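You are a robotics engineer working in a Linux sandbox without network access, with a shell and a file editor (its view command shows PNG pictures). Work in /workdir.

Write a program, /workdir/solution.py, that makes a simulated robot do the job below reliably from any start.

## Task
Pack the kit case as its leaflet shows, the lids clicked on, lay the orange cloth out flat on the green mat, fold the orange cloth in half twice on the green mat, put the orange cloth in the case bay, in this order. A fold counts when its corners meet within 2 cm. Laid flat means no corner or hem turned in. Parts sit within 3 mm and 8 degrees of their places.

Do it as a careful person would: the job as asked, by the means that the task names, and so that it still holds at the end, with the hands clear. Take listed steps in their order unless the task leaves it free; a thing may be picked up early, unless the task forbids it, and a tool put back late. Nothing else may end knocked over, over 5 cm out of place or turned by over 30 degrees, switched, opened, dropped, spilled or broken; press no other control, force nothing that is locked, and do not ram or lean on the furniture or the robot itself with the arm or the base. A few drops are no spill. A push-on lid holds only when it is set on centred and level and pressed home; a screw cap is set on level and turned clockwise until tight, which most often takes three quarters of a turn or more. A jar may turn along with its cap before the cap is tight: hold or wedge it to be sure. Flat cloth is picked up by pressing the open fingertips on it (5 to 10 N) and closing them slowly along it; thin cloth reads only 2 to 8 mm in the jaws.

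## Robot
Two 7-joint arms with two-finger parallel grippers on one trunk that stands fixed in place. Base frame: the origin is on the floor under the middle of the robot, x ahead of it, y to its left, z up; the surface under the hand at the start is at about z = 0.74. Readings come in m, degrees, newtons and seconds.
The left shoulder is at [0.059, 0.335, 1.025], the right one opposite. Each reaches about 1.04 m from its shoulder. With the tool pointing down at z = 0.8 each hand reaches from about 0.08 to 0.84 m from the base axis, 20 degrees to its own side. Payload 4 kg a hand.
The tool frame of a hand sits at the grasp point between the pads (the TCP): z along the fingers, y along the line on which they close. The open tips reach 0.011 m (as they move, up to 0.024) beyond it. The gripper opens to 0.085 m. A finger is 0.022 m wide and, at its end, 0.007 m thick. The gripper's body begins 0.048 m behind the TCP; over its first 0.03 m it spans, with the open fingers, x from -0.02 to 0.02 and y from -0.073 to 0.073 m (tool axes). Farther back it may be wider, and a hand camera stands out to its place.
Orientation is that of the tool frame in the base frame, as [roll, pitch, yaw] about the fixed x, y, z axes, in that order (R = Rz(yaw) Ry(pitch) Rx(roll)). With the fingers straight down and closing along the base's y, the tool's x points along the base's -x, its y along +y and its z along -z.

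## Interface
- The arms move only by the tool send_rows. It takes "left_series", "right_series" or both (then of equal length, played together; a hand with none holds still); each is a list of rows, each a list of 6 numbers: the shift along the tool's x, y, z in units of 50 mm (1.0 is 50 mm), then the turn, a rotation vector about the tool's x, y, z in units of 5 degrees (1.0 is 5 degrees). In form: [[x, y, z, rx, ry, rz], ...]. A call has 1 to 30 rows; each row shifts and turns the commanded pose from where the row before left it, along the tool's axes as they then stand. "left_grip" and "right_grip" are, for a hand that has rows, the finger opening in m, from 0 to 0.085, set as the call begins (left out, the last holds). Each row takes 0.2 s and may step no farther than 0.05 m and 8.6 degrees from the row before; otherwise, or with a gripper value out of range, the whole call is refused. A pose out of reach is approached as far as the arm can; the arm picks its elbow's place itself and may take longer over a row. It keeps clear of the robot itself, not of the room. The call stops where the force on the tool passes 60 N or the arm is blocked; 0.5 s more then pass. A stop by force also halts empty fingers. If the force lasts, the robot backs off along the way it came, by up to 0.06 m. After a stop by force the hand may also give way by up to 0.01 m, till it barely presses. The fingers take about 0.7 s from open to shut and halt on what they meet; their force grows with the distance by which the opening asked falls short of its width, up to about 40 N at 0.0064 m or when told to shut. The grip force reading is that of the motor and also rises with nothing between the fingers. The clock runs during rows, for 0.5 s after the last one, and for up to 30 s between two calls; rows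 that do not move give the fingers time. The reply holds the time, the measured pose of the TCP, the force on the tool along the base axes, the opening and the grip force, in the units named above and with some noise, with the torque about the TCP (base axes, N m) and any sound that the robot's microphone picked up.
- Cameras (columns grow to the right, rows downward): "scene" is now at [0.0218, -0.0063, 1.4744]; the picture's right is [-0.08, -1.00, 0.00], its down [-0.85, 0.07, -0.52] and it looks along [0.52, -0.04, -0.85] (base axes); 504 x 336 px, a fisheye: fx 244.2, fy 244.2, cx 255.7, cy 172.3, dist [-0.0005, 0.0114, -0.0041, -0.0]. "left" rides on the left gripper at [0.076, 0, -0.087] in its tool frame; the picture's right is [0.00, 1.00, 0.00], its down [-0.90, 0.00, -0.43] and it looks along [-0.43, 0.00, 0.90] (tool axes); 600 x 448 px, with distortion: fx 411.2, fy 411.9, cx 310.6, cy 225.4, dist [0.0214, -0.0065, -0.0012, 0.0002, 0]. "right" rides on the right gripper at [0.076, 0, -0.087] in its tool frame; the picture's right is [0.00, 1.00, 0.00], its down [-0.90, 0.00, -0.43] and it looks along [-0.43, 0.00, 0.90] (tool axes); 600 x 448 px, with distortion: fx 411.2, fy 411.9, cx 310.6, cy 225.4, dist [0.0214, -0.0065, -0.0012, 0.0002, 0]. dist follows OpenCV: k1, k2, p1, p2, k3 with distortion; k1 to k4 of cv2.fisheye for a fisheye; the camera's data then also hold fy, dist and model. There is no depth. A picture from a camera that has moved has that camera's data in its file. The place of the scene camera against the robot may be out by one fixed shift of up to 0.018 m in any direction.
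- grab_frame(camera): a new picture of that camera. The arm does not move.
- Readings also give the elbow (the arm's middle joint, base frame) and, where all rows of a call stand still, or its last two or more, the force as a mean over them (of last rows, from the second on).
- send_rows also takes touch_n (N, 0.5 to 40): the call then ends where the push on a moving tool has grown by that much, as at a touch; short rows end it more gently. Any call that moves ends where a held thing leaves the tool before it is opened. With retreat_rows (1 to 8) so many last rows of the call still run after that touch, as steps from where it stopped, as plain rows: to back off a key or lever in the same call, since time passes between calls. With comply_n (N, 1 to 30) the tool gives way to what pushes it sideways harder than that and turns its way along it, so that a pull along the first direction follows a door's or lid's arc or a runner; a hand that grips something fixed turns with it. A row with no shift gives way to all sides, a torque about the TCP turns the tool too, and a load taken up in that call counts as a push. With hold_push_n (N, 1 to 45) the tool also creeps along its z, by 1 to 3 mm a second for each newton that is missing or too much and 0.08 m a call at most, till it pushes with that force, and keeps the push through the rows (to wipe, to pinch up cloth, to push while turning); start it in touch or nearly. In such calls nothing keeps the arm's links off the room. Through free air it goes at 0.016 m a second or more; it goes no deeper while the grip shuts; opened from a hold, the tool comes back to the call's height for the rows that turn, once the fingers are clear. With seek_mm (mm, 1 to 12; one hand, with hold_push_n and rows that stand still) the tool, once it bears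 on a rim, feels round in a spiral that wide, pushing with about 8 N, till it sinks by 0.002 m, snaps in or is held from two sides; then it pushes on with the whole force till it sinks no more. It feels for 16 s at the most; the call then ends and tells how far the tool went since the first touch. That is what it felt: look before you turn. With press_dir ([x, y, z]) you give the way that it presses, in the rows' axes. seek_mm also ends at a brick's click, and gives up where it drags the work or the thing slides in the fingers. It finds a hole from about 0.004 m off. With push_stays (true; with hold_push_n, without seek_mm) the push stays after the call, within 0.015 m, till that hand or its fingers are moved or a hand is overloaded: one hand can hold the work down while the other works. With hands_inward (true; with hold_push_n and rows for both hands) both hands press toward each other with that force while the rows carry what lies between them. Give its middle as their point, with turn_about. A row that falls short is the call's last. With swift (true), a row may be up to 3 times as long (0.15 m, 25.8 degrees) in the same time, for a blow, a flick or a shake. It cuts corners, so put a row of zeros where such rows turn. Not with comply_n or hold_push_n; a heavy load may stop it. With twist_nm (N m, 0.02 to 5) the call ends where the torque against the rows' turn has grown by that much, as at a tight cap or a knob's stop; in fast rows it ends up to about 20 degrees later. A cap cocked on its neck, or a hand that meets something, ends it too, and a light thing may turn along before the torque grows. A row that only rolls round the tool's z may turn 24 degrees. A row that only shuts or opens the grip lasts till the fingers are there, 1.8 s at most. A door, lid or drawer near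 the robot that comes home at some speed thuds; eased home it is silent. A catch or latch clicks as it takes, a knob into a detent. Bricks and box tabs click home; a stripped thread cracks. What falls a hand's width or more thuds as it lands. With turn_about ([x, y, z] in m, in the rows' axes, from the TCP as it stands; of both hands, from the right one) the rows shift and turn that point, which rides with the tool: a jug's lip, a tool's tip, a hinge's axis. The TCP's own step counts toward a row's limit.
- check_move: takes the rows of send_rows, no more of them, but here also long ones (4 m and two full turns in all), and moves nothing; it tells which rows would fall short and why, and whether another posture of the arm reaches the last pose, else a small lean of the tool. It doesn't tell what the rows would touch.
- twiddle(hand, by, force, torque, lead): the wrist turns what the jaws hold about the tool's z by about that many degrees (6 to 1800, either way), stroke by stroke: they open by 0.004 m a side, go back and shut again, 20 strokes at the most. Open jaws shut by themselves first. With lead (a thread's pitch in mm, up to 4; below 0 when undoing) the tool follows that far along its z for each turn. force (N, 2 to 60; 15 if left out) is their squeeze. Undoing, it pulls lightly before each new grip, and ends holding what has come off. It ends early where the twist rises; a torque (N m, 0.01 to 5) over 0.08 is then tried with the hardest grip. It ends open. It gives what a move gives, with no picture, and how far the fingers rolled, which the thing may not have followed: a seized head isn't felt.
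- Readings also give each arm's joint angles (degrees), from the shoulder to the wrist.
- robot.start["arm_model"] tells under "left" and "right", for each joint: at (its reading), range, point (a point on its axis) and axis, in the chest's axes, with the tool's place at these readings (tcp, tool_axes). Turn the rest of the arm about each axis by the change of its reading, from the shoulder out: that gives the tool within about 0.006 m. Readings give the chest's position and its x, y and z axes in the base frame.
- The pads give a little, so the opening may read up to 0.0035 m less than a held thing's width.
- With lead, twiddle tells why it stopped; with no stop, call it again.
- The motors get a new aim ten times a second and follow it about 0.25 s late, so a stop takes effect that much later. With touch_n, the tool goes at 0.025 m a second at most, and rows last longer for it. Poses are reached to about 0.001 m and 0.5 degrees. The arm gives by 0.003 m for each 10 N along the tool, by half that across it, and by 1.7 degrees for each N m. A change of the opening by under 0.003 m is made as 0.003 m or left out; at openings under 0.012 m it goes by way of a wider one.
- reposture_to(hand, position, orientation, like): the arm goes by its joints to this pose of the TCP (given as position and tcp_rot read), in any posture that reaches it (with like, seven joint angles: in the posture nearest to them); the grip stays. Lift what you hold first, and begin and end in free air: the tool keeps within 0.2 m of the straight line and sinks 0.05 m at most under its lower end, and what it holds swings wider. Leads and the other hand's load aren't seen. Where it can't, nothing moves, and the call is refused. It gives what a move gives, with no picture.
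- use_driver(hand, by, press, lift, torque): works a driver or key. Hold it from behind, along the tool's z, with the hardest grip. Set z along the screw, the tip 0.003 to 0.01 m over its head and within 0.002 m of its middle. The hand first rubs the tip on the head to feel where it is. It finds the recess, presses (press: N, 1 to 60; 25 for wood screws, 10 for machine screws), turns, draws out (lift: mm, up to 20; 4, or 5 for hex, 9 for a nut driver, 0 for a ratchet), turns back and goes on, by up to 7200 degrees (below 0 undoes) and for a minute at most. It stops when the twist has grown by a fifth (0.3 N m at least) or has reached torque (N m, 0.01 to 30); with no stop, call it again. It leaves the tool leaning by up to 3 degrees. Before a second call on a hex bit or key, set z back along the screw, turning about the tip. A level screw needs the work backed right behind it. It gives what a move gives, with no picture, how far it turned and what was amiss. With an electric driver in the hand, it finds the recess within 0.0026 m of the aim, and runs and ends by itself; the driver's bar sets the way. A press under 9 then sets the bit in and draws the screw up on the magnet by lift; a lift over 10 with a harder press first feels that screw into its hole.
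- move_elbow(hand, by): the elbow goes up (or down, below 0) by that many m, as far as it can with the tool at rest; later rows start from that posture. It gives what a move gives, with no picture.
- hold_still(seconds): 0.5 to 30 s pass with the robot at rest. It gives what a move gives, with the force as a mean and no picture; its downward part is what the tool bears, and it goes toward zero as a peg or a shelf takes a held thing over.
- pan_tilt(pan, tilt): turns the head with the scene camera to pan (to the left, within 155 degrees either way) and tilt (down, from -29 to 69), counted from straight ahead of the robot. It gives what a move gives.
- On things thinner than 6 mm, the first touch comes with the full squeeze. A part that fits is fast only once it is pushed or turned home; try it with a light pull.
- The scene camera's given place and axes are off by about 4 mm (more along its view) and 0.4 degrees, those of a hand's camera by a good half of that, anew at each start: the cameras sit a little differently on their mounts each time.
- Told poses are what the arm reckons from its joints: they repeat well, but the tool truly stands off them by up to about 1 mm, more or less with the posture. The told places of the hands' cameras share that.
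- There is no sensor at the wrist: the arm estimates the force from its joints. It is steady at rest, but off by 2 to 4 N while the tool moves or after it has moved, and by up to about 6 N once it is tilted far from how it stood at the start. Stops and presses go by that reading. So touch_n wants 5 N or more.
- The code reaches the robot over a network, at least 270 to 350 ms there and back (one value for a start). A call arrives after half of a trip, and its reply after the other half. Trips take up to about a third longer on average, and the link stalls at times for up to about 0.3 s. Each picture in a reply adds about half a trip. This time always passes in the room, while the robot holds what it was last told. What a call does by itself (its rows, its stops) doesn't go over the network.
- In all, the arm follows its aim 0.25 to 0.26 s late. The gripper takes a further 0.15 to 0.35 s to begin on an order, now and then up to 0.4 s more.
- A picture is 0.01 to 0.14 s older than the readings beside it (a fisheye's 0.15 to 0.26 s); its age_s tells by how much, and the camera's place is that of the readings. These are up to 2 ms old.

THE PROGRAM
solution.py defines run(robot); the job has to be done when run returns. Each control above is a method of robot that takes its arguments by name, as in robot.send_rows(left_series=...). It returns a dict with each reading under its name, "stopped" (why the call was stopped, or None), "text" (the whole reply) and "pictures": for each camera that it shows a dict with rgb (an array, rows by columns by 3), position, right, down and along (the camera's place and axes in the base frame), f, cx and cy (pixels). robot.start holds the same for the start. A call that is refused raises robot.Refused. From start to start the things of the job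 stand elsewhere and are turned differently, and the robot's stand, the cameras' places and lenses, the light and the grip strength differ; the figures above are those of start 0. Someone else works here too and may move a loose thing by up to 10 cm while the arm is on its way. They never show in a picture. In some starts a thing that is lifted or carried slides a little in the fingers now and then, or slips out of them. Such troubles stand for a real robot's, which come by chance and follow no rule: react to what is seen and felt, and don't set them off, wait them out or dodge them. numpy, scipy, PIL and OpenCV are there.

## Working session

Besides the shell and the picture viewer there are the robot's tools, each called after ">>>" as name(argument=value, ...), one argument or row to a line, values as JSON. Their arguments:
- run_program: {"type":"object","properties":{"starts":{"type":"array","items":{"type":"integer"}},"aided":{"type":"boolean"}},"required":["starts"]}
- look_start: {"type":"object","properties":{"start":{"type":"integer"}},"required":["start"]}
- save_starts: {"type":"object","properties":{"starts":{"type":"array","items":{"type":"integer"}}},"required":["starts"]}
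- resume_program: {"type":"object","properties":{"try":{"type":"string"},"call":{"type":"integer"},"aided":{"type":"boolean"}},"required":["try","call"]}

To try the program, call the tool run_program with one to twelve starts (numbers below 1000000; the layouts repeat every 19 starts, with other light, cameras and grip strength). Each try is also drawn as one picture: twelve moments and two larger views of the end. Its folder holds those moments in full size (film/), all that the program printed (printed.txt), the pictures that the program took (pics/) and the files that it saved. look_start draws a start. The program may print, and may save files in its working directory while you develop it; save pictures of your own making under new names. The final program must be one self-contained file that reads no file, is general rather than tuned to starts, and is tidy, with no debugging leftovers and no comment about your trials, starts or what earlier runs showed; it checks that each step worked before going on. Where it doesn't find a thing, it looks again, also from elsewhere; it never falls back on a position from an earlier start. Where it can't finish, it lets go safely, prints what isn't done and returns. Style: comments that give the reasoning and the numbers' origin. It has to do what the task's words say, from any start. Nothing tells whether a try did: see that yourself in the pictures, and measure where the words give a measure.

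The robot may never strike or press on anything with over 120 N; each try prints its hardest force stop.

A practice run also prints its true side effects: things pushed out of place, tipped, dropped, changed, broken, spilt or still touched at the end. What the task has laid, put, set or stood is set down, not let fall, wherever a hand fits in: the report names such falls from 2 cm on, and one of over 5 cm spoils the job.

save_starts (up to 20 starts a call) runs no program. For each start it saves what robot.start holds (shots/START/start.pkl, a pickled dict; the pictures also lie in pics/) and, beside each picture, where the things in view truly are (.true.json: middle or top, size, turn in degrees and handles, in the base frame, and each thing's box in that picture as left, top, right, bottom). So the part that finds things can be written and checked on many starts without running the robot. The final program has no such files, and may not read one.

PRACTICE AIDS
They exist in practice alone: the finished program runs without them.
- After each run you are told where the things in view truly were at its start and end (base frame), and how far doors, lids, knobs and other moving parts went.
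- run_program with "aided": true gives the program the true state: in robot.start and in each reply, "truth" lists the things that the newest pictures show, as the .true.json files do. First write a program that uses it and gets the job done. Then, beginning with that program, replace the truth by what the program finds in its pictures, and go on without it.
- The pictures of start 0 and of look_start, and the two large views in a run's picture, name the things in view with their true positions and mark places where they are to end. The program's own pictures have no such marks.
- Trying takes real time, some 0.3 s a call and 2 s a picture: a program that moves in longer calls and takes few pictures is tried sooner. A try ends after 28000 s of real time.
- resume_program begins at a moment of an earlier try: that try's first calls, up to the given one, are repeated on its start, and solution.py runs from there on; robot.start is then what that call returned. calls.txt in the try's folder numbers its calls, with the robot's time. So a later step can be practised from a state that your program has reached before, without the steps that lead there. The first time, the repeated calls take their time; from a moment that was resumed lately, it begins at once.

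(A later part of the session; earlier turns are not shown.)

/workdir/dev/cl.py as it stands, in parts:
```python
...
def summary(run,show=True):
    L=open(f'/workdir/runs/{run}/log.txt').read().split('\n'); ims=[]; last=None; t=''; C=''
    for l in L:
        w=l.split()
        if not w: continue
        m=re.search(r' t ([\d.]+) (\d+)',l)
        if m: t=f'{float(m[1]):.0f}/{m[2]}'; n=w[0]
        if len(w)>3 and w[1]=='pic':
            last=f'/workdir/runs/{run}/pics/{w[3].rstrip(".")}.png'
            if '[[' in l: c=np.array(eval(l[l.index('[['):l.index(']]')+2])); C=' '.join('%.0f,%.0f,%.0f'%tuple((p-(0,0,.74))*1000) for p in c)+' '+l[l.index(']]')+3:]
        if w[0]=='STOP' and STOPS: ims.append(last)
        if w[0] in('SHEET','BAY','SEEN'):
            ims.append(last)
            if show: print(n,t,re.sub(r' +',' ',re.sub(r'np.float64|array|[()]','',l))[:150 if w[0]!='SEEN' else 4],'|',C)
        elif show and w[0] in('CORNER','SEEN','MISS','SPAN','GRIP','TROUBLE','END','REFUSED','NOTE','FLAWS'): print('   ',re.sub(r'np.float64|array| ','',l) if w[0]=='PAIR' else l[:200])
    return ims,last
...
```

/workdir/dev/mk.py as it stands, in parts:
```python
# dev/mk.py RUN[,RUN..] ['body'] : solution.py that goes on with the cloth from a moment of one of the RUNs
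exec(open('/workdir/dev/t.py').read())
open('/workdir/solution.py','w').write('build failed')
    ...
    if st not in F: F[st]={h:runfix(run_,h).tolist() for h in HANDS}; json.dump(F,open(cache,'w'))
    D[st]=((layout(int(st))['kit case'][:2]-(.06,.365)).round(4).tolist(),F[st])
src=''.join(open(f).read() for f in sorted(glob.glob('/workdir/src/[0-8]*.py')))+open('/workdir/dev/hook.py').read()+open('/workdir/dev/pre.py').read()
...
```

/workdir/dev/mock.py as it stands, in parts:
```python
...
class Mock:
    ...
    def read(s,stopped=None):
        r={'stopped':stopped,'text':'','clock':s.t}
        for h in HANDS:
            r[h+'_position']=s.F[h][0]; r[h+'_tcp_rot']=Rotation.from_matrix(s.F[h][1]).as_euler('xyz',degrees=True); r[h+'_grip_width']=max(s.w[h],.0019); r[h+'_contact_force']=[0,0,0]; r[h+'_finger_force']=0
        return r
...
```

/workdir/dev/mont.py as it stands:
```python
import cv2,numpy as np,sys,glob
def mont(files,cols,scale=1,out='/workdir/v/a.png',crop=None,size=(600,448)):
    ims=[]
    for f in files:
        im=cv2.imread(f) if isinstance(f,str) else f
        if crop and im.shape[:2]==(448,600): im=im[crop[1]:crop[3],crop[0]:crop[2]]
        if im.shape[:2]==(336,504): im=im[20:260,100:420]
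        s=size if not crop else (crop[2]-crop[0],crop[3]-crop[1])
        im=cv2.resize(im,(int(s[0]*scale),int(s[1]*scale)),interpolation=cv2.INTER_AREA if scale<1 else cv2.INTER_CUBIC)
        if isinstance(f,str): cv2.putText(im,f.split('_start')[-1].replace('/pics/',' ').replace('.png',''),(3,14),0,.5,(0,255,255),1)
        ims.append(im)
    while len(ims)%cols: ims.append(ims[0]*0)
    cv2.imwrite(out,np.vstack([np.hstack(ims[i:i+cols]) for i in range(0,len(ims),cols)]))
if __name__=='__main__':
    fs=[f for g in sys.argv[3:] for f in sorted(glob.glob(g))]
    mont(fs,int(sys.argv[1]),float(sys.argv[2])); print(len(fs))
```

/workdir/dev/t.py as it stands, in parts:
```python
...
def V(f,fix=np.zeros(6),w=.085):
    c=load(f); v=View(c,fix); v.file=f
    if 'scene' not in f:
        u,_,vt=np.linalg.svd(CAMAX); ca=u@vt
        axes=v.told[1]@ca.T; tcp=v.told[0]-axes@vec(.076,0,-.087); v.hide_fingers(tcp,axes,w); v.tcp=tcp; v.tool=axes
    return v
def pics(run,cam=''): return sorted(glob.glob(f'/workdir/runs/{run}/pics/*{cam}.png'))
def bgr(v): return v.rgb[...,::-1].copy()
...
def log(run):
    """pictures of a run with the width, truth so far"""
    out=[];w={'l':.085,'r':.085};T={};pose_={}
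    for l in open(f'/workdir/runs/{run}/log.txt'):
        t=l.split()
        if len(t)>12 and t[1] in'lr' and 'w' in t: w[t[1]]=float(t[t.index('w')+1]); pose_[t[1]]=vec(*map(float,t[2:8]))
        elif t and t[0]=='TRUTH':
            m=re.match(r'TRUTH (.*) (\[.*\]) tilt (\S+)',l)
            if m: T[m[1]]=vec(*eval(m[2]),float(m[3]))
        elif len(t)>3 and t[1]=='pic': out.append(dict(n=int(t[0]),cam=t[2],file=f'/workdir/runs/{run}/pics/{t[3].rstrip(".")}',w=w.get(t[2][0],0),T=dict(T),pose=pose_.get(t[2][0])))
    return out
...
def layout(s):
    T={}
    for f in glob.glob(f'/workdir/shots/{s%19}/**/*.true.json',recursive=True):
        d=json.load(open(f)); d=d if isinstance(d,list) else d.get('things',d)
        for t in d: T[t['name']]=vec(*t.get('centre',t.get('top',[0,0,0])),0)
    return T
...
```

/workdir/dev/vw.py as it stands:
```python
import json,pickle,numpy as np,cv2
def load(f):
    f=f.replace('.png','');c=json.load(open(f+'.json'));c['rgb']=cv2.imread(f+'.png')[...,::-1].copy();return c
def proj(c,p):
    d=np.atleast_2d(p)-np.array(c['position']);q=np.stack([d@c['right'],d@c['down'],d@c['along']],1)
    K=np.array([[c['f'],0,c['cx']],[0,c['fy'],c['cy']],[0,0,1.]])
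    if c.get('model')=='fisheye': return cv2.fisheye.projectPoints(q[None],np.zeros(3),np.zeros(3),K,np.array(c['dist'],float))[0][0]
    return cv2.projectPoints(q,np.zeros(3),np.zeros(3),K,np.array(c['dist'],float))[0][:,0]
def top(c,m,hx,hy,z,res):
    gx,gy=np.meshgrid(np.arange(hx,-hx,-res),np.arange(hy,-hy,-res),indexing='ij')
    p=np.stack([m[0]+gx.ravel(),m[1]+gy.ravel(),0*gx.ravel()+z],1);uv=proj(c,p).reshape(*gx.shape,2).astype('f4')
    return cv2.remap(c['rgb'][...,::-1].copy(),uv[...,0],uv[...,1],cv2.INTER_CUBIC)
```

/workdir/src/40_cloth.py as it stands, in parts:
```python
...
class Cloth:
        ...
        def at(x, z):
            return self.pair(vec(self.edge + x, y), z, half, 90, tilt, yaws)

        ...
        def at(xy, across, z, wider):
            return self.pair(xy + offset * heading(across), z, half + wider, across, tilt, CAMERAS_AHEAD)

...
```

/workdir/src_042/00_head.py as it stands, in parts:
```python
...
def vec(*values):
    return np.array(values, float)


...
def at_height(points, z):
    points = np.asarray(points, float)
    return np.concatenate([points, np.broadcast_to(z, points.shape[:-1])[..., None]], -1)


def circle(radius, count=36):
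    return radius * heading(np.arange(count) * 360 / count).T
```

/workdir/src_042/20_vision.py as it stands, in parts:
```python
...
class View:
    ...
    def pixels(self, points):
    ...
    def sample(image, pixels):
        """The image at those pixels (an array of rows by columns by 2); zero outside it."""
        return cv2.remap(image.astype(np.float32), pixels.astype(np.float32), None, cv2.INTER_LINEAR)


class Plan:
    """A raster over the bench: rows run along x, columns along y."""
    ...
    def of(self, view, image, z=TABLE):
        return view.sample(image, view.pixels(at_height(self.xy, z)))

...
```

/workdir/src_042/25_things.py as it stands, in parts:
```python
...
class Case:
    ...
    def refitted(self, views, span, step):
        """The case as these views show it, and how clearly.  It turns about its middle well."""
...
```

```bash
cd /workdir; cat src/20_vision.py src/25_things.py
```

```text
# ---------------------------------------------------------------------------------- pictures
# A colour is (hue, half width of its hue band, least saturation), with room for a colour cast.

COLOURS = {'red': (-2, 11, 0.45), 'yellow': (45, 10, 0.55), 'blue': (224, 25, 0.40),
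           'green': (148, 35, 0.18), 'cloth': (19, 13, 0.36), 'wood': (24, 16, 0.30),
           'dark': (15, 13, 0.25)}
GRID = 0.05                                 # pitch of the lines printed on the mat
MAT = vec(0.46, 0.41)


def finger_reach(width):
    """How far the fingertips stand beyond the TCP: they swing on 57 mm links."""
    return TIP - 0.057 * (1 - np.cos(np.arcsin((width / 2 - 0.005) / 0.057)))


class View:
    """A picture and its camera.  fix is a shift and a turn of the camera along its own axes."""

    def __init__(self, picture, fix=np.zeros(6)):
        self.rgb = np.ascontiguousarray(picture['rgb'], np.uint8)
        self.told = vec(*picture['position']), np.array(
            [picture[axis] for axis in ('right', 'down', 'along')], float).T
        self.focal = vec(picture['f'], picture.get('fy', picture['f']))
        self.centre = vec(picture['cx'], picture['cy'])
        self.dist = vec(*picture.get('dist', [0] * 5))
        self.fisheye = picture.get('model') == 'fisheye'
        self.smooth = cv2.GaussianBlur(self.rgb.astype(np.float32) / 255, (0, 0), 0.7)
        self.hue, self.saturation, self.value = cv2.split(
            cv2.cvtColor(self.smooth, cv2.COLOR_RGB2HSV))
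        self.clear = np.ones(self.value.shape, np.uint8)
        self.correct(fix)

    def correct(self, fix):
        origin, axes = self.told
        self.origin = origin + axes @ fix[:3]
        self.axes = axes @ Rotation.from_rotvec(fix[3:]).as_matrix()

    def hide_fingers(self, tcp, axes, width):
        """Mark what the hand's own fingers cover: each pad and the links that widen behind it."""
        reach, inner = finger_reach(width), width / 2

        def box(half, across, along):
            return list(itertools.product((-half, half), across, along))

        pad = box(0.012, (inner + 0.0005, inner + 0.009), (reach + 0.001, reach - 0.039))
        knuckle = box(0.014, (inner + 0.006, inner + 0.021), (reach - 0.022, reach - 0.045))
        links = box(0.021, (0.03, inner + 0.04), (-0.045, -0.055))
        for corners, side in itertools.product((pad, pad[2:4] + pad[6:] + knuckle, knuckle + links), (1, -1)):
            pixels = self.pixels(tcp + vec(*corners) * (1, side, 1) @ axes.T)
            cv2.fillConvexPoly(self.clear, cv2.convexHull(pixels.round().astype(np.int32)), 0)

    def pixels(self, points):
        local = (points - self.origin) @ self.axes
        flat = local[..., :2] / np.maximum(local[..., 2:], 1e-3)
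        flat = flat * np.minimum(1, (30 if self.fisheye else 1.6) / (norm(flat)[..., None] + 1e-9))
        x, y = flat[..., 0], flat[..., 1]
        r2 = x * x + y * y + 1e-12
        if self.fisheye:
            angle = np.arctan(np.sqrt(r2))
            bent = angle * np.polyval([*self.dist[3::-1], 1], angle ** 2)
            return flat * (bent / np.sqrt(r2))[..., None] * self.focal + self.centre
        k1, k2, p1, p2, k3 = self.dist
        radial = 1 + r2 * (k1 + r2 * (k2 + r2 * k3))
        return np.stack([x * radial + 2 * p1 * x * y + p2 * (r2 + 2 * x * x),
                         y * radial + 2 * p2 * x * y + p1 * (r2 + 2 * y * y)], -1) \
            * self.focal + self.centre

    def rays(self, pixels):
        """Directions in the camera's own axes."""
        flat = ((np.asarray(pixels, float) - self.centre) / self.focal).reshape(-1, 1, 2)
        straighten = cv2.fisheye.undistortPoints if self.fisheye else cv2.undistortPoints
        return at_height(straighten(flat, np.eye(3), self.dist).reshape(-1, 2), 1.0)

    def hit(self, rays, z=TABLE):
        """Where rays meet the level z."""
        ways = rays @ self.axes.T
        return self.origin[:2] + ways[:, :2] * ((z - self.origin[2]) / np.minimum(ways[:, 2], -1e-3))[:, None]

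    def colour(self, name):
        hue, band, least = COLOURS[name]
        return ((abs(wrap(self.hue - hue)) < band) & (self.saturation > least)
                & (self.value > 0.08) & (self.clear > 0)).astype(np.uint8)

    def gradients(self):
        """The colour gradient's squares and product, summed over the three channels."""
        soft = cv2.GaussianBlur(self.smooth, (0, 0), 0.7)
        gy, gx = np.gradient(soft, axis=(0, 1)) / (soft.max(2, keepdims=True) + 0.15)
        return np.stack([(gx * gx).sum(2), (gx * gy).sum(2), (gy * gy).sum(2)], -1) \
            * self.clear[..., None]

    def edge(self, pixels, normals):
        """How clear an edge runs across each normal, 0 to 1; grain alone gives about 0.2."""
        nx, ny = normals.T
        weights = np.stack([nx * nx, 2 * nx * ny, ny * ny], -1).astype(np.float32)
        square = (self.sample(self.gradients, pixels) * weights).sum(-1)
        slope = np.sqrt(np.maximum(square, 0))
        return slope / (slope + 0.025)

    def sees(self, points):
        return self.sample(self.clear, self.pixels(points).reshape(1, -1, 2))[0] > 0.9

    @staticmethod
    def sample(image, pixels):
        """The image at those pixels (an array of rows by columns by 2); zero outside it."""
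        return cv2.remap(image.astype(np.float32), pixels.astype(np.float32), None, cv2.INTER_LINEAR)


class Plan:
    """A raster over the bench: rows run along x, columns along y."""

    def __init__(self, low, high, step):
        self.low, self.step = vec(*low), step
        self.xy = np.stack(np.meshgrid(*(np.arange(a, b, step) for a, b in zip(low, high)),
                                       indexing='ij'), -1)

    def of(self, view, image, z=TABLE):
        return view.sample(image, view.pixels(at_height(self.xy, z)))

    def place(self, points):
        """From OpenCV's (column, row) to the base frame."""
        return self.low + self.step * np.asarray(points, float)[..., ::-1]

    def cell(self, xy):
        return ((np.asarray(xy) - self.low) / self.step)[..., ::-1]

    def disc(self, radius):
        size = 2 * int(round(radius / self.step)) + 1
        return cv2.getStructuringElement(cv2.MORPH_ELLIPSE, (size, size))

    def best(self, score):
        index = np.unravel_index(np.argmax(score), score.shape)
        return self.xy[index], score[index]


def grid_rays(view):
    """Rays through the middles of the mat's pale lines, found as ridges of brightness."""
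    mat = cv2.morphologyEx(view.colour('green'), cv2.MORPH_CLOSE, np.ones((5, 5)))
    mat = cv2.erode(mat, np.ones((11, 11)), borderValue=0) > 0
    level = cv2.GaussianBlur(np.log(view.smooth.mean(2) + 0.02), (0, 0), 1.2)
    gy, gx = np.gradient(level)
    (gxy, gxx), gyy = np.gradient(gx), np.gradient(gy, axis=0)
    bend = (gxx + gyy) / 2 - np.hypot((gxx - gyy) / 2, gxy) - 1e-9
    across = 0.5 * np.arctan2(2 * gxy, gxx - gyy) + np.pi / 2
    offset = -(gx * np.cos(across) + gy * np.sin(across)) / bend
    if not mat.any():
        return np.zeros((0, 3))
    rows, columns = np.nonzero(mat & (abs(offset) < 0.6) & (bend < 0.4 * np.percentile(bend[mat], 2)))
    shift = offset[rows, columns, None] * heading(np.degrees(across[rows, columns])).T
    pixels = np.stack([columns, rows], 1) + shift
    return view.rays(pixels[::max(len(pixels) // 700, 1)])


def calibrate(views):
    """How a hand's camera really sits on its mount.

    The grid lies still while the hand turns, so there is one shift and turn of the camera that
    makes all views agree on it.  The prior is the stated 2 to 3 mm and quarter of a degree.
    """
    rays = [grid_rays(view) for view in views]
    points = np.concatenate([view.hit(r) for view, r in zip(views, rays)])
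    if len(points) < 300:
        raise Trouble("the mat's grid is not in view")
    middle = points.mean(0)

    def beat(angle):
        return np.exp(2j * np.pi * turned(points - middle, -angle) / GRID).mean(0)

    angle = max(np.arange(-45, 45, 0.5), key=lambda a: abs(beat(a)).sum())
    guess = np.r_[np.zeros(6), np.angle(beat(angle)) * GRID / 2 / np.pi, np.radians(angle)]

    def misfit(x):
        for view in views:
            view.correct(x[:6])
        seen = np.concatenate([view.hit(r) for view, r in zip(views, rays)])
        off = wrap(turned(seen - middle, -np.degrees(x[8])) - x[6:8], GRID)
        nearest = np.where(abs(off[:, 0]) < abs(off[:, 1]), off[:, 0], off[:, 1])
        return np.r_[nearest, x[:3] * 0.3, x[3:6] * 0.2]

    room = np.repeat([0.012, 0.02, 0.02], 3)
    bounds = guess - room, guess + room
    for loss, scale in (('soft_l1', 0.001), ('cauchy', 0.0004)):
        guess = least_squares(misfit, guess, bounds=bounds, loss=loss, f_scale=scale, x_scale=0.001).x
    if np.median(abs(misfit(guess))) > 0.001:
        raise Trouble("the views of the mat's grid do not agree")
    return guess[:6]


def strokes(corners, closed=True):
    """A line through the corners as pieces of about 4 mm, each given by its two ends."""
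    corners = np.asarray(corners, float)
    pieces = []
    for a, b in list(zip(corners, np.roll(corners, -1, 0)))[:None if closed else -1]:
        stops = np.linspace(a, b, max(round(norm(b - a) / 0.004), 1) + 1)
        pieces += zip(stops, stops[1:])
    return np.array(pieces)


def fit_edges(sights, moved, spans, steps):
    """Move a model till its edges lie on those in the pictures.

    sights pairs each view with the model's strokes in it; moved(points, values) places them.
    All values within the spans are tried, so that no single edge can catch the fit, and then
    twice more on finer steps.  Gives the values and the mean clearness of the edges.
    """
    best, steps = np.zeros(len(spans)), vec(*steps)
    counts = np.ceil(spans / steps)
    sights = [(view, lines[view.sees(lines.mean(1))]) for view, lines in sights]
    sights = [(view, lines) for view, lines in sights if len(lines)]
    if not sights:
        return best, 0.0
    for _ in range(3):
        trials = np.array(list(itertools.product(*(np.arange(-n, n + 1) for n in counts))))
        total = 0
        for view, lines in sights:
            ends = view.pixels(moved(lines, best))
            middle, run = ends.mean(1), ends[:, 1] - ends[:, 0]
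            normals = run[:, ::-1] * (1, -1) / (norm(run)[:, None] + 1e-9)
            rates = [view.pixels(moved(lines, best + step)).mean(1) - middle for step in np.diag(steps)]
            total = total + view.edge(middle + np.tensordot(trials, rates, 1), normals).sum(1)
        best = best + trials[np.argmax(total)] * steps
        steps, counts = steps / 3, [3] * len(steps)
    return best, total.max() / sum(len(lines) for _, lines in sights)


def rectangle(size):
    return np.array([(-1, -1), (1, -1), (1, 1), (-1, 1)]) * size / 2


def find_rectangle(views, colour, size, z, plan, yaws=(0,)):
    """Where a colour fills a rectangle and not the 3 cm round it: middle, yaw and a score to 1."""
    seen = sum(plan.of(view, view.clear, z) for view in views)
    votes = sum(plan.of(view, view.colour(colour), z) for view in views) - seen / 2
    share = votes / np.maximum(seen, 1)
    reach = int((norm(size) / 2 + 0.045) / plan.step)
    around = np.stack(np.mgrid[-reach:reach + 1, -reach:reach + 1], -1) * plan.step
    found = []
    for yaw in yaws:
        out = (abs(turned(around, -yaw)) - size / 2).max(-1)
        inside, band = out < 0, (out >= 0) & (out < 0.03)
        score = cv2.filter2D(share, -1, inside / inside.sum() - band / band.sum(),
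                             borderType=cv2.BORDER_CONSTANT)
        xy, value = plan.best(score)
        found.append((xy, yaw, value))
    return max(found, key=lambda entry: entry[2])


# ---------------------------------------------------------------------------------- the kit's things
# The case, in its own frame: a tray with 6 mm walls and, along its front, a block with the wells.

CASE = vec(0.236, 0.240)
CASE_FLOOR = TABLE + 0.006
BLOCK_TOP = TABLE + 0.022
WALL_TOP = TABLE + 0.030
BLOCK_BACK = -0.060
WELLS = [vec(-0.089, 0.084), vec(-0.089, 0.024), vec(-0.089, -0.036)]
HOLE = vec(-0.089, -0.090)
BAY_MIDDLE = vec(0.026, 0)
LEAFLET_ORDER = ('red', 'yellow', 'blue')   # the pots from left to right

# The parts are turned shapes.  hulls: convex lengths from the top down, as (radius, height).
# rings: edges on the top.  grip: the fingertips' height over the foot.  seat: the foot's height
# once packed.  mouth: the height of the opening that it goes into.
Shape = namedtuple('Shape', 'radius height hulls rings grip seat mouth')
SHAPES = {
    'pot': Shape(0.022, 0.042, [[(0.022, 0), (0.022, 0.042)]], [0.0219, 0.0191],
                 0.021, CASE_FLOOR, BLOCK_TOP),
    'lid': Shape(0.022, 0.016, [[(0.0219, 0.007), (0.0219, 0.015), (0.0213, 0.016)]], [0.0213],
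                 0.0065, CASE_FLOOR + 0.036, CASE_FLOOR + 0.042),
    'pusher': Shape(0.012, 0.056, [[(0.009, 0.030), (0.012, 0.040), (0.012, 0.050), (0.009, 0.056)],
                                   [(0.0088, 0), (0.0088, 0.030)]], [0.009],
                    0.032, CASE_FLOOR, BLOCK_TOP)}


class Case:
    def __init__(self, xy, yaw):
        self.xy, self.yaw = xy, yaw

    def at(self, local):
        return self.xy + turned(local, self.yaw)

    def local(self, xy):
        return turned(xy - self.xy, -self.yaw)

    def distance(self, xy):
        return norm(np.maximum(abs(self.local(xy)) - CASE / 2, 0))

    def covers(self, view):
        """The case's part of a picture, with a margin; its wood is much like the cloth in colour."""
        box = np.concatenate([at_height(strokes(self.at(rectangle(CASE + 0.012)))[:, 0], z)
                              for z in (TABLE, WALL_TOP)])
        hull = cv2.convexHull(view.pixels(box).round().astype(np.int32))
        return cv2.fillConvexPoly(0 * view.clear, hull, 1) > 0

    def edges(self):
        """The block's top, both edges of each well's chamfer and both of the walls' top."""
        x, y = CASE / 2
        loops = [at_height([(-x, -y), (BLOCK_BACK, -y), (BLOCK_BACK, y), (-x, y)], BLOCK_TOP),
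                 at_height([(BLOCK_BACK, -y), (x, -y), (x, y), (BLOCK_BACK, y),
                            (BLOCK_BACK, y - 0.006), (x - 0.006, y - 0.006),
                            (x - 0.006, 0.006 - y), (BLOCK_BACK, 0.006 - y)], WALL_TOP)]
        for middle, radius in [*((well, 0.0226) for well in WELLS), (HOLE, 0.0094)]:
            loops += [at_height(middle + circle(radius + wider), BLOCK_TOP - 0.0015 + wider)
                      for wider in (0, 0.0015)]
        lines = np.concatenate([strokes(loop) for loop in loops])
        return at_height(self.at(lines[..., :2]), lines[..., 2])

    def refitted(self, views, span, step):
        """The case as these views show it, and how clearly.  It turns about its middle well."""
        pivot, lines = self.at(WELLS[1]), self.edges()

        def moved(points, values):
            return at_height(pivot + values[:2] + turned(points[..., :2] - pivot, values[2]), points[..., 2])

        sights = []
        for view in views:
            covered = cv2.dilate(sum(view.colour(name) for name in LEAFLET_ORDER), np.ones((7, 7)))
            sights.append((view, lines[view.sample(covered, view.pixels(lines.mean(1))[None])[0] < 0.5]))
        degrees = np.degrees(1 / 0.15)          # per metre of shift at the case's far end
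        values, clearness = fit_edges(sights, moved, [span, span, span * degrees],
                                      [step, step, step * degrees])
        return Case(moved(at_height(self.xy, 0), values)[:2], self.yaw + values[2]), clearness

    def colour_order(self, view):
        """The colour tags on the front, under the wells; they repeat the leaflet's picture."""
        patch = np.stack(np.meshgrid(np.linspace(-0.012, 0.012, 9), np.linspace(0.006, 0.016, 5)), -1)
        shares = {}
        for index, well in enumerate(WELLS):
            front = np.stack([0 * patch[..., 0] - CASE[0] / 2, well[1] + patch[..., 0]], -1)
            pixels = view.pixels(at_height(self.at(front), TABLE + patch[..., 1]))
            for name in LEAFLET_ORDER:
                shares[index, name] = view.sample(view.colour(name), pixels).mean()
        order = max(itertools.permutations(LEAFLET_ORDER),
                    key=lambda order: sum(shares[entry] for entry in enumerate(order)))
        return order if min(shares[entry] for entry in enumerate(order)) > 0.3 else LEAFLET_ORDER


def part_edges(view, shape, foot, axes=np.eye(3)):
    """The edges that a part shows to a view: the rings on its top and its outline."""
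    def ring(radius, height):
        return foot + at_height(circle(radius), height) @ axes.T

    lines = [strokes(ring(radius, shape.height)) for radius in shape.rings]
    nearer = []
    for hull in shape.hulls:
        points = np.concatenate([ring(*entry) for entry in hull])
        pixels = view.pixels(points).astype(np.float32)
        order = cv2.convexHull(pixels, returnPoints=False)[:, 0]
        outline = strokes(points[order])
        lines.append(outline[[all(cv2.pointPolygonTest(cover, tuple(pixel), False) < 0 for cover in nearer)
                              for pixel in view.pixels(outline.mean(1))]])
        nearer.append(pixels[order])
    return np.concatenate(lines)


def likeness(view, part, xy, z):
    """0 to 1: is the top of the part's colour, set off from what is round it, and open or shut?

    A lid's face is even to within a tenth; inside a pot's rim the light falls off by a fifth
    or more.
    """
    colour, kind = part
    shape = SHAPES[kind]

    def ring(image, radius, depth=0.0):
        points = at_height(xy + circle(radius), z + shape.height - depth)
        return view.sample(image, view.pixels(points[shown])[None])[0]

    shown = view.sees(at_height(xy + circle(shape.radius), z + shape.height))
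    if not shown.any():
        return 0.0
    filled = ring(view.colour(colour), shape.radius - 0.003, 0.002).mean()
    spilt = ring(view.colour(colour), shape.radius + 0.004, 0.006).mean()
    score = min(filled / 0.8, 1) * min((1 - spilt) / 0.4, 1)
    if kind == 'pusher':
        return score if z == TABLE else 1.0     # in the case it is brown on brown
    face = np.array([ring(view.value, radius) for radius in (0.005, 0.011, 0.0172)]) + 0.001
    dark, bright = np.percentile(face, [10, 90])
    under_rim = np.median(face[2] / (ring(view.value, 0.0208) + 0.001))
    shut = (np.clip((dark / bright - 0.82) / 0.08, 0, 1) + np.clip((under_rim - 0.9) / 0.07, 0, 1)) / 2
    return score * (0.4 + 0.6 * (shut if kind == 'lid' else 1 - shut))


def fit_standing(views, kind, xy, z, span):
    """Where near xy a part stands on the level z, and how clear its edges are."""
    for reach in (span, 0.002):
        sights = [(view, part_edges(view, SHAPES[kind], at_height(xy, z))) for view in views]
        shift, clearness = fit_edges(sights, lambda points, shift: points + at_height(shift, 0),
                                     [reach, reach], [0.001, 0.001])
        xy = xy + shift
    return xy, clearness


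def fit_part(views, part, xy, z=TABLE, span=0.012):
    """The same from the views that show its top, with a score of about 0.8 if it is that part."""
    shape = SHAPES[part[1]]
    top = at_height(xy + circle(shape.radius, 12), z + shape.height)
    views = [view for view in views if view.sees(top).mean() > 0.8]
    if not views:
        return xy, 0.0
    xy, clearness = fit_standing(views, part[1], xy, z, span)
    return xy, clearness * np.mean([likeness(view, part, xy, z) for view in views])


def fit_held(view, kind, fingertips, axes):
    """How a part sits in the jaws: its foot's shift in the tool's axes, and its tilt.

    The jaws centre it along y, so it can only slide along x and z and turn about y.
    """
    shape = SHAPES[kind]
    upright = axes @ FINGERS_DOWN
    foot = fingertips - upright[:, 2] * shape.grip
    middle = foot + upright[:, 2] * (shape.grip + shape.height) / 2

    def moved(points, values):
        turn = Rotation.from_rotvec(axes[:, 1] * values[3], degrees=True).as_matrix()
        return middle + (points - middle) @ turn.T + axes @ values[:3]

    values, clearness = fit_edges([(view, part_edges(view, shape, foot, upright))], moved,
                                  [0.009, 0.001, 0.013, 12], [0.0008, 0.001, 0.001, 3])
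    return (moved(foot, values) - foot) @ axes, values[3], clearness


def find_part(views, part, plan, allowed):
    """The places where a part may be, best first, each with its score."""
    colour, kind = part
    shape = SHAPES[kind]
    z = TABLE + shape.height - 0.004
    disc = plan.disc(shape.radius - 0.003).astype(np.float32)
    band = plan.disc(shape.radius + 0.014).astype(np.float32)
    patch, seen = 0, 0
    for view in views:
        mask = plan.of(view, view.colour(colour), z)
        inner, whole = (cv2.filter2D(mask, -1, kernel) for kernel in (disc, band))
        patch = patch + inner / disc.sum() - (whole - inner) / (band.sum() - disc.sum())
        seen = seen + plan.of(view, view.clear, z)
    patch = np.where(allowed(plan.xy), patch / np.maximum(seen, 1), 0)
    found = []
    for _ in range(4):
        xy, value = plan.best(patch)
        if value < 0.2:
            break
        found.append(fit_part(views, part, xy))
        patch[norm(plan.xy - xy) < 0.03] = 0
    return sorted(found, key=lambda entry: -entry[1])
```

```bash
cd /workdir; cat dev/t.py | head -40; cat > dev/t18.py <<'E'
exec(open('/workdir/dev/t.py').read())
ims=[]
for run in ['042_start%d'%s for s in (57,58,60,63,65,68)]+['045_start57']+[r for r in sorted(os.listdir('/workdir/runs')) if r[:3]=='033']:
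    if not os.path.exists(f'/workdir/runs/{run}/log.txt'): continue
    L=open(f'/workdir/runs/{run}/log.txt').read().split('\n')
    if 'BAY' not in L: continue
    w=L[L.index('BAY')-1].split(); f=f'/workdir/runs/{run}/pics/{w[3].rstrip(".")}.png'; v=V(f)
    case=Case(layout(int(run.split('start')[1]))['kit case'][:2],0)
    P=Plan(case.xy-.15,case.xy+.15-1e-6,.001)
    im=np.dstack([P.of(v,v.rgb[...,k],.755) for k in(2,1,0)]).astype(np.uint8)[::-1,::-1].copy()
    sat=(P.of(v,v.saturation,.755)*255).astype(np.uint8)[::-1,::-1]
    ims+=[im,np.dstack([sat]*3)]
    def hsv(local,z): 
        px=v.pixels(at_height(case.at(vec(*local))+circle(.004,8),z))[None]; return [round(float(v.sample(a,px).mean()),2) for a in(v.hue,v.saturation,v.value)]
    print(run,'cloth',hsv((.026,0),.755),'block',hsv((-.075,-.065),.762),'floor',hsv((.026,.103),.746),hsv((.026,-.103),.746),round(case.refitted([v],.005,.001)[1],2))
mont(ims,4,1,size=(300,300))
E
python dev/t18.py
```

```text
import glob,json,pickle,sys,os
_src=''.join(open(f).read() for f in sorted(glob.glob('/workdir/src/*.py')))
exec(compile(_src,'src','exec'))
sys.path.insert(0,'/workdir/dev')
from vw import load
from mont import mont
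np.set_printoptions(precision=4,suppress=True,linewidth=200)
CAMAX=np.array([[0,1,0],[-.9023,0,-.4311],[-.4311,0,.9023]]).T
def say(*a): print(*a)
def V(f,fix=np.zeros(6),w=.085):
    c=load(f); v=View(c,fix); v.file=f
    if 'scene' not in f:
        u,_,vt=np.linalg.svd(CAMAX); ca=u@vt
        axes=v.told[1]@ca.T; tcp=v.told[0]-axes@vec(.076,0,-.087); v.hide_fingers(tcp,axes,w); v.tcp=tcp; v.tool=axes
    return v
def pics(run,cam=''): return sorted(glob.glob(f'/workdir/runs/{run}/pics/*{cam}.png'))
def bgr(v): return v.rgb[...,::-1].copy()

import re
def log(run):
    """pictures of a run with the width, truth so far"""
    out=[];w={'l':.085,'r':.085};T={};pose_={}
    for l in open(f'/workdir/runs/{run}/log.txt'):
        t=l.split()
        if len(t)>12 and t[1] in'lr' and 'w' in t: w[t[1]]=float(t[t.index('w')+1]); pose_[t[1]]=vec(*map(float,t[2:8]))
        elif t and t[0]=='TRUTH':
            m=re.match(r'TRUTH (.*) (\[.*\]) tilt (\S+)',l)
            if m: T[m[1]]=vec(*eval(m[2]),float(m[3]))
        elif len(t)>3 and t[1]=='pic': out.append(dict(n=int(t[0]),cam=t[2],file=f'/workdir/runs/{run}/pics/{t[3].rstrip(".")}',w=w.get(t[2][0],0),T=dict(T),pose=pose_.get(t[2][0])))
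    return out
def runfix(run,cam='left'): return calibrate([V(e['file']) for e in log(run) if e['cam']==cam][:4])
PARTS=[(c,k) for k in('pot','lid') for c in LEAFLET_ORDER]+[('dark','pusher')]
TN=lambda p:{'pot':'%s parts pot','lid':'%s pot lid','pusher':'%s pusher'}[p[1]]%p[0]
def layout(s):
    T={}
    for f in glob.glob(f'/workdir/shots/{s%19}/**/*.true.json',recursive=True):
        d=json.load(open(f)); d=d if isinstance(d,list) else d.get('things',d)
        for t in d: T[t['name']]=vec(*t.get('centre',t.get('top',[0,0,0])),0)
    return T
_n=[0]
042_start57 cloth [23.36, 0.71, 0.63] block [24.53, 0.37, 0.46] floor [25.29, 0.43, 0.46] [22.92, 0.37, 0.44] 0.78
042_start58 cloth [23.54, 0.71, 0.48] block [24.82, 0.33, 0.37] floor [26.74, 0.38, 0.41] [23.56, 0.34, 0.28] 0.77
042_start60 cloth [23.77, 0.73, 0.62] block [26.02, 0.4, 0.43] floor [26.32, 0.44, 0.45] [23.46, 0.69, 0.57] 0.81
042_start63 cloth [23.46, 0.74, 0.54] block [24.56, 0.39, 0.38] floor [26.42, 0.45, 0.39] [23.99, 0.39, 0.39] 0.79
042_start65 cloth [22.78, 0.73, 0.64] block [24.64, 0.41, 0.51] floor [25.55, 0.46, 0.51] [23.97, 0.41, 0.49] 0.78
042_start68 cloth [22.01, 0.7, 0.7] block [22.05, 0.35, 0.59] floor [18.63, 0.35, 0.37] [21.05, 0.36, 0.57] 0.75
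045_start57 cloth [23.01, 0.72, 0.57] block [24.74, 0.37, 0.4] floor [24.96, 0.43, 0.4] [23.31, 0.37, 0.41] 0.78
033_start47 cloth [21.94, 0.76, 0.62] block [23.03, 0.45, 0.46] floor [24.34, 0.48, 0.53] [22.92, 0.45, 0.43] 0.78
```

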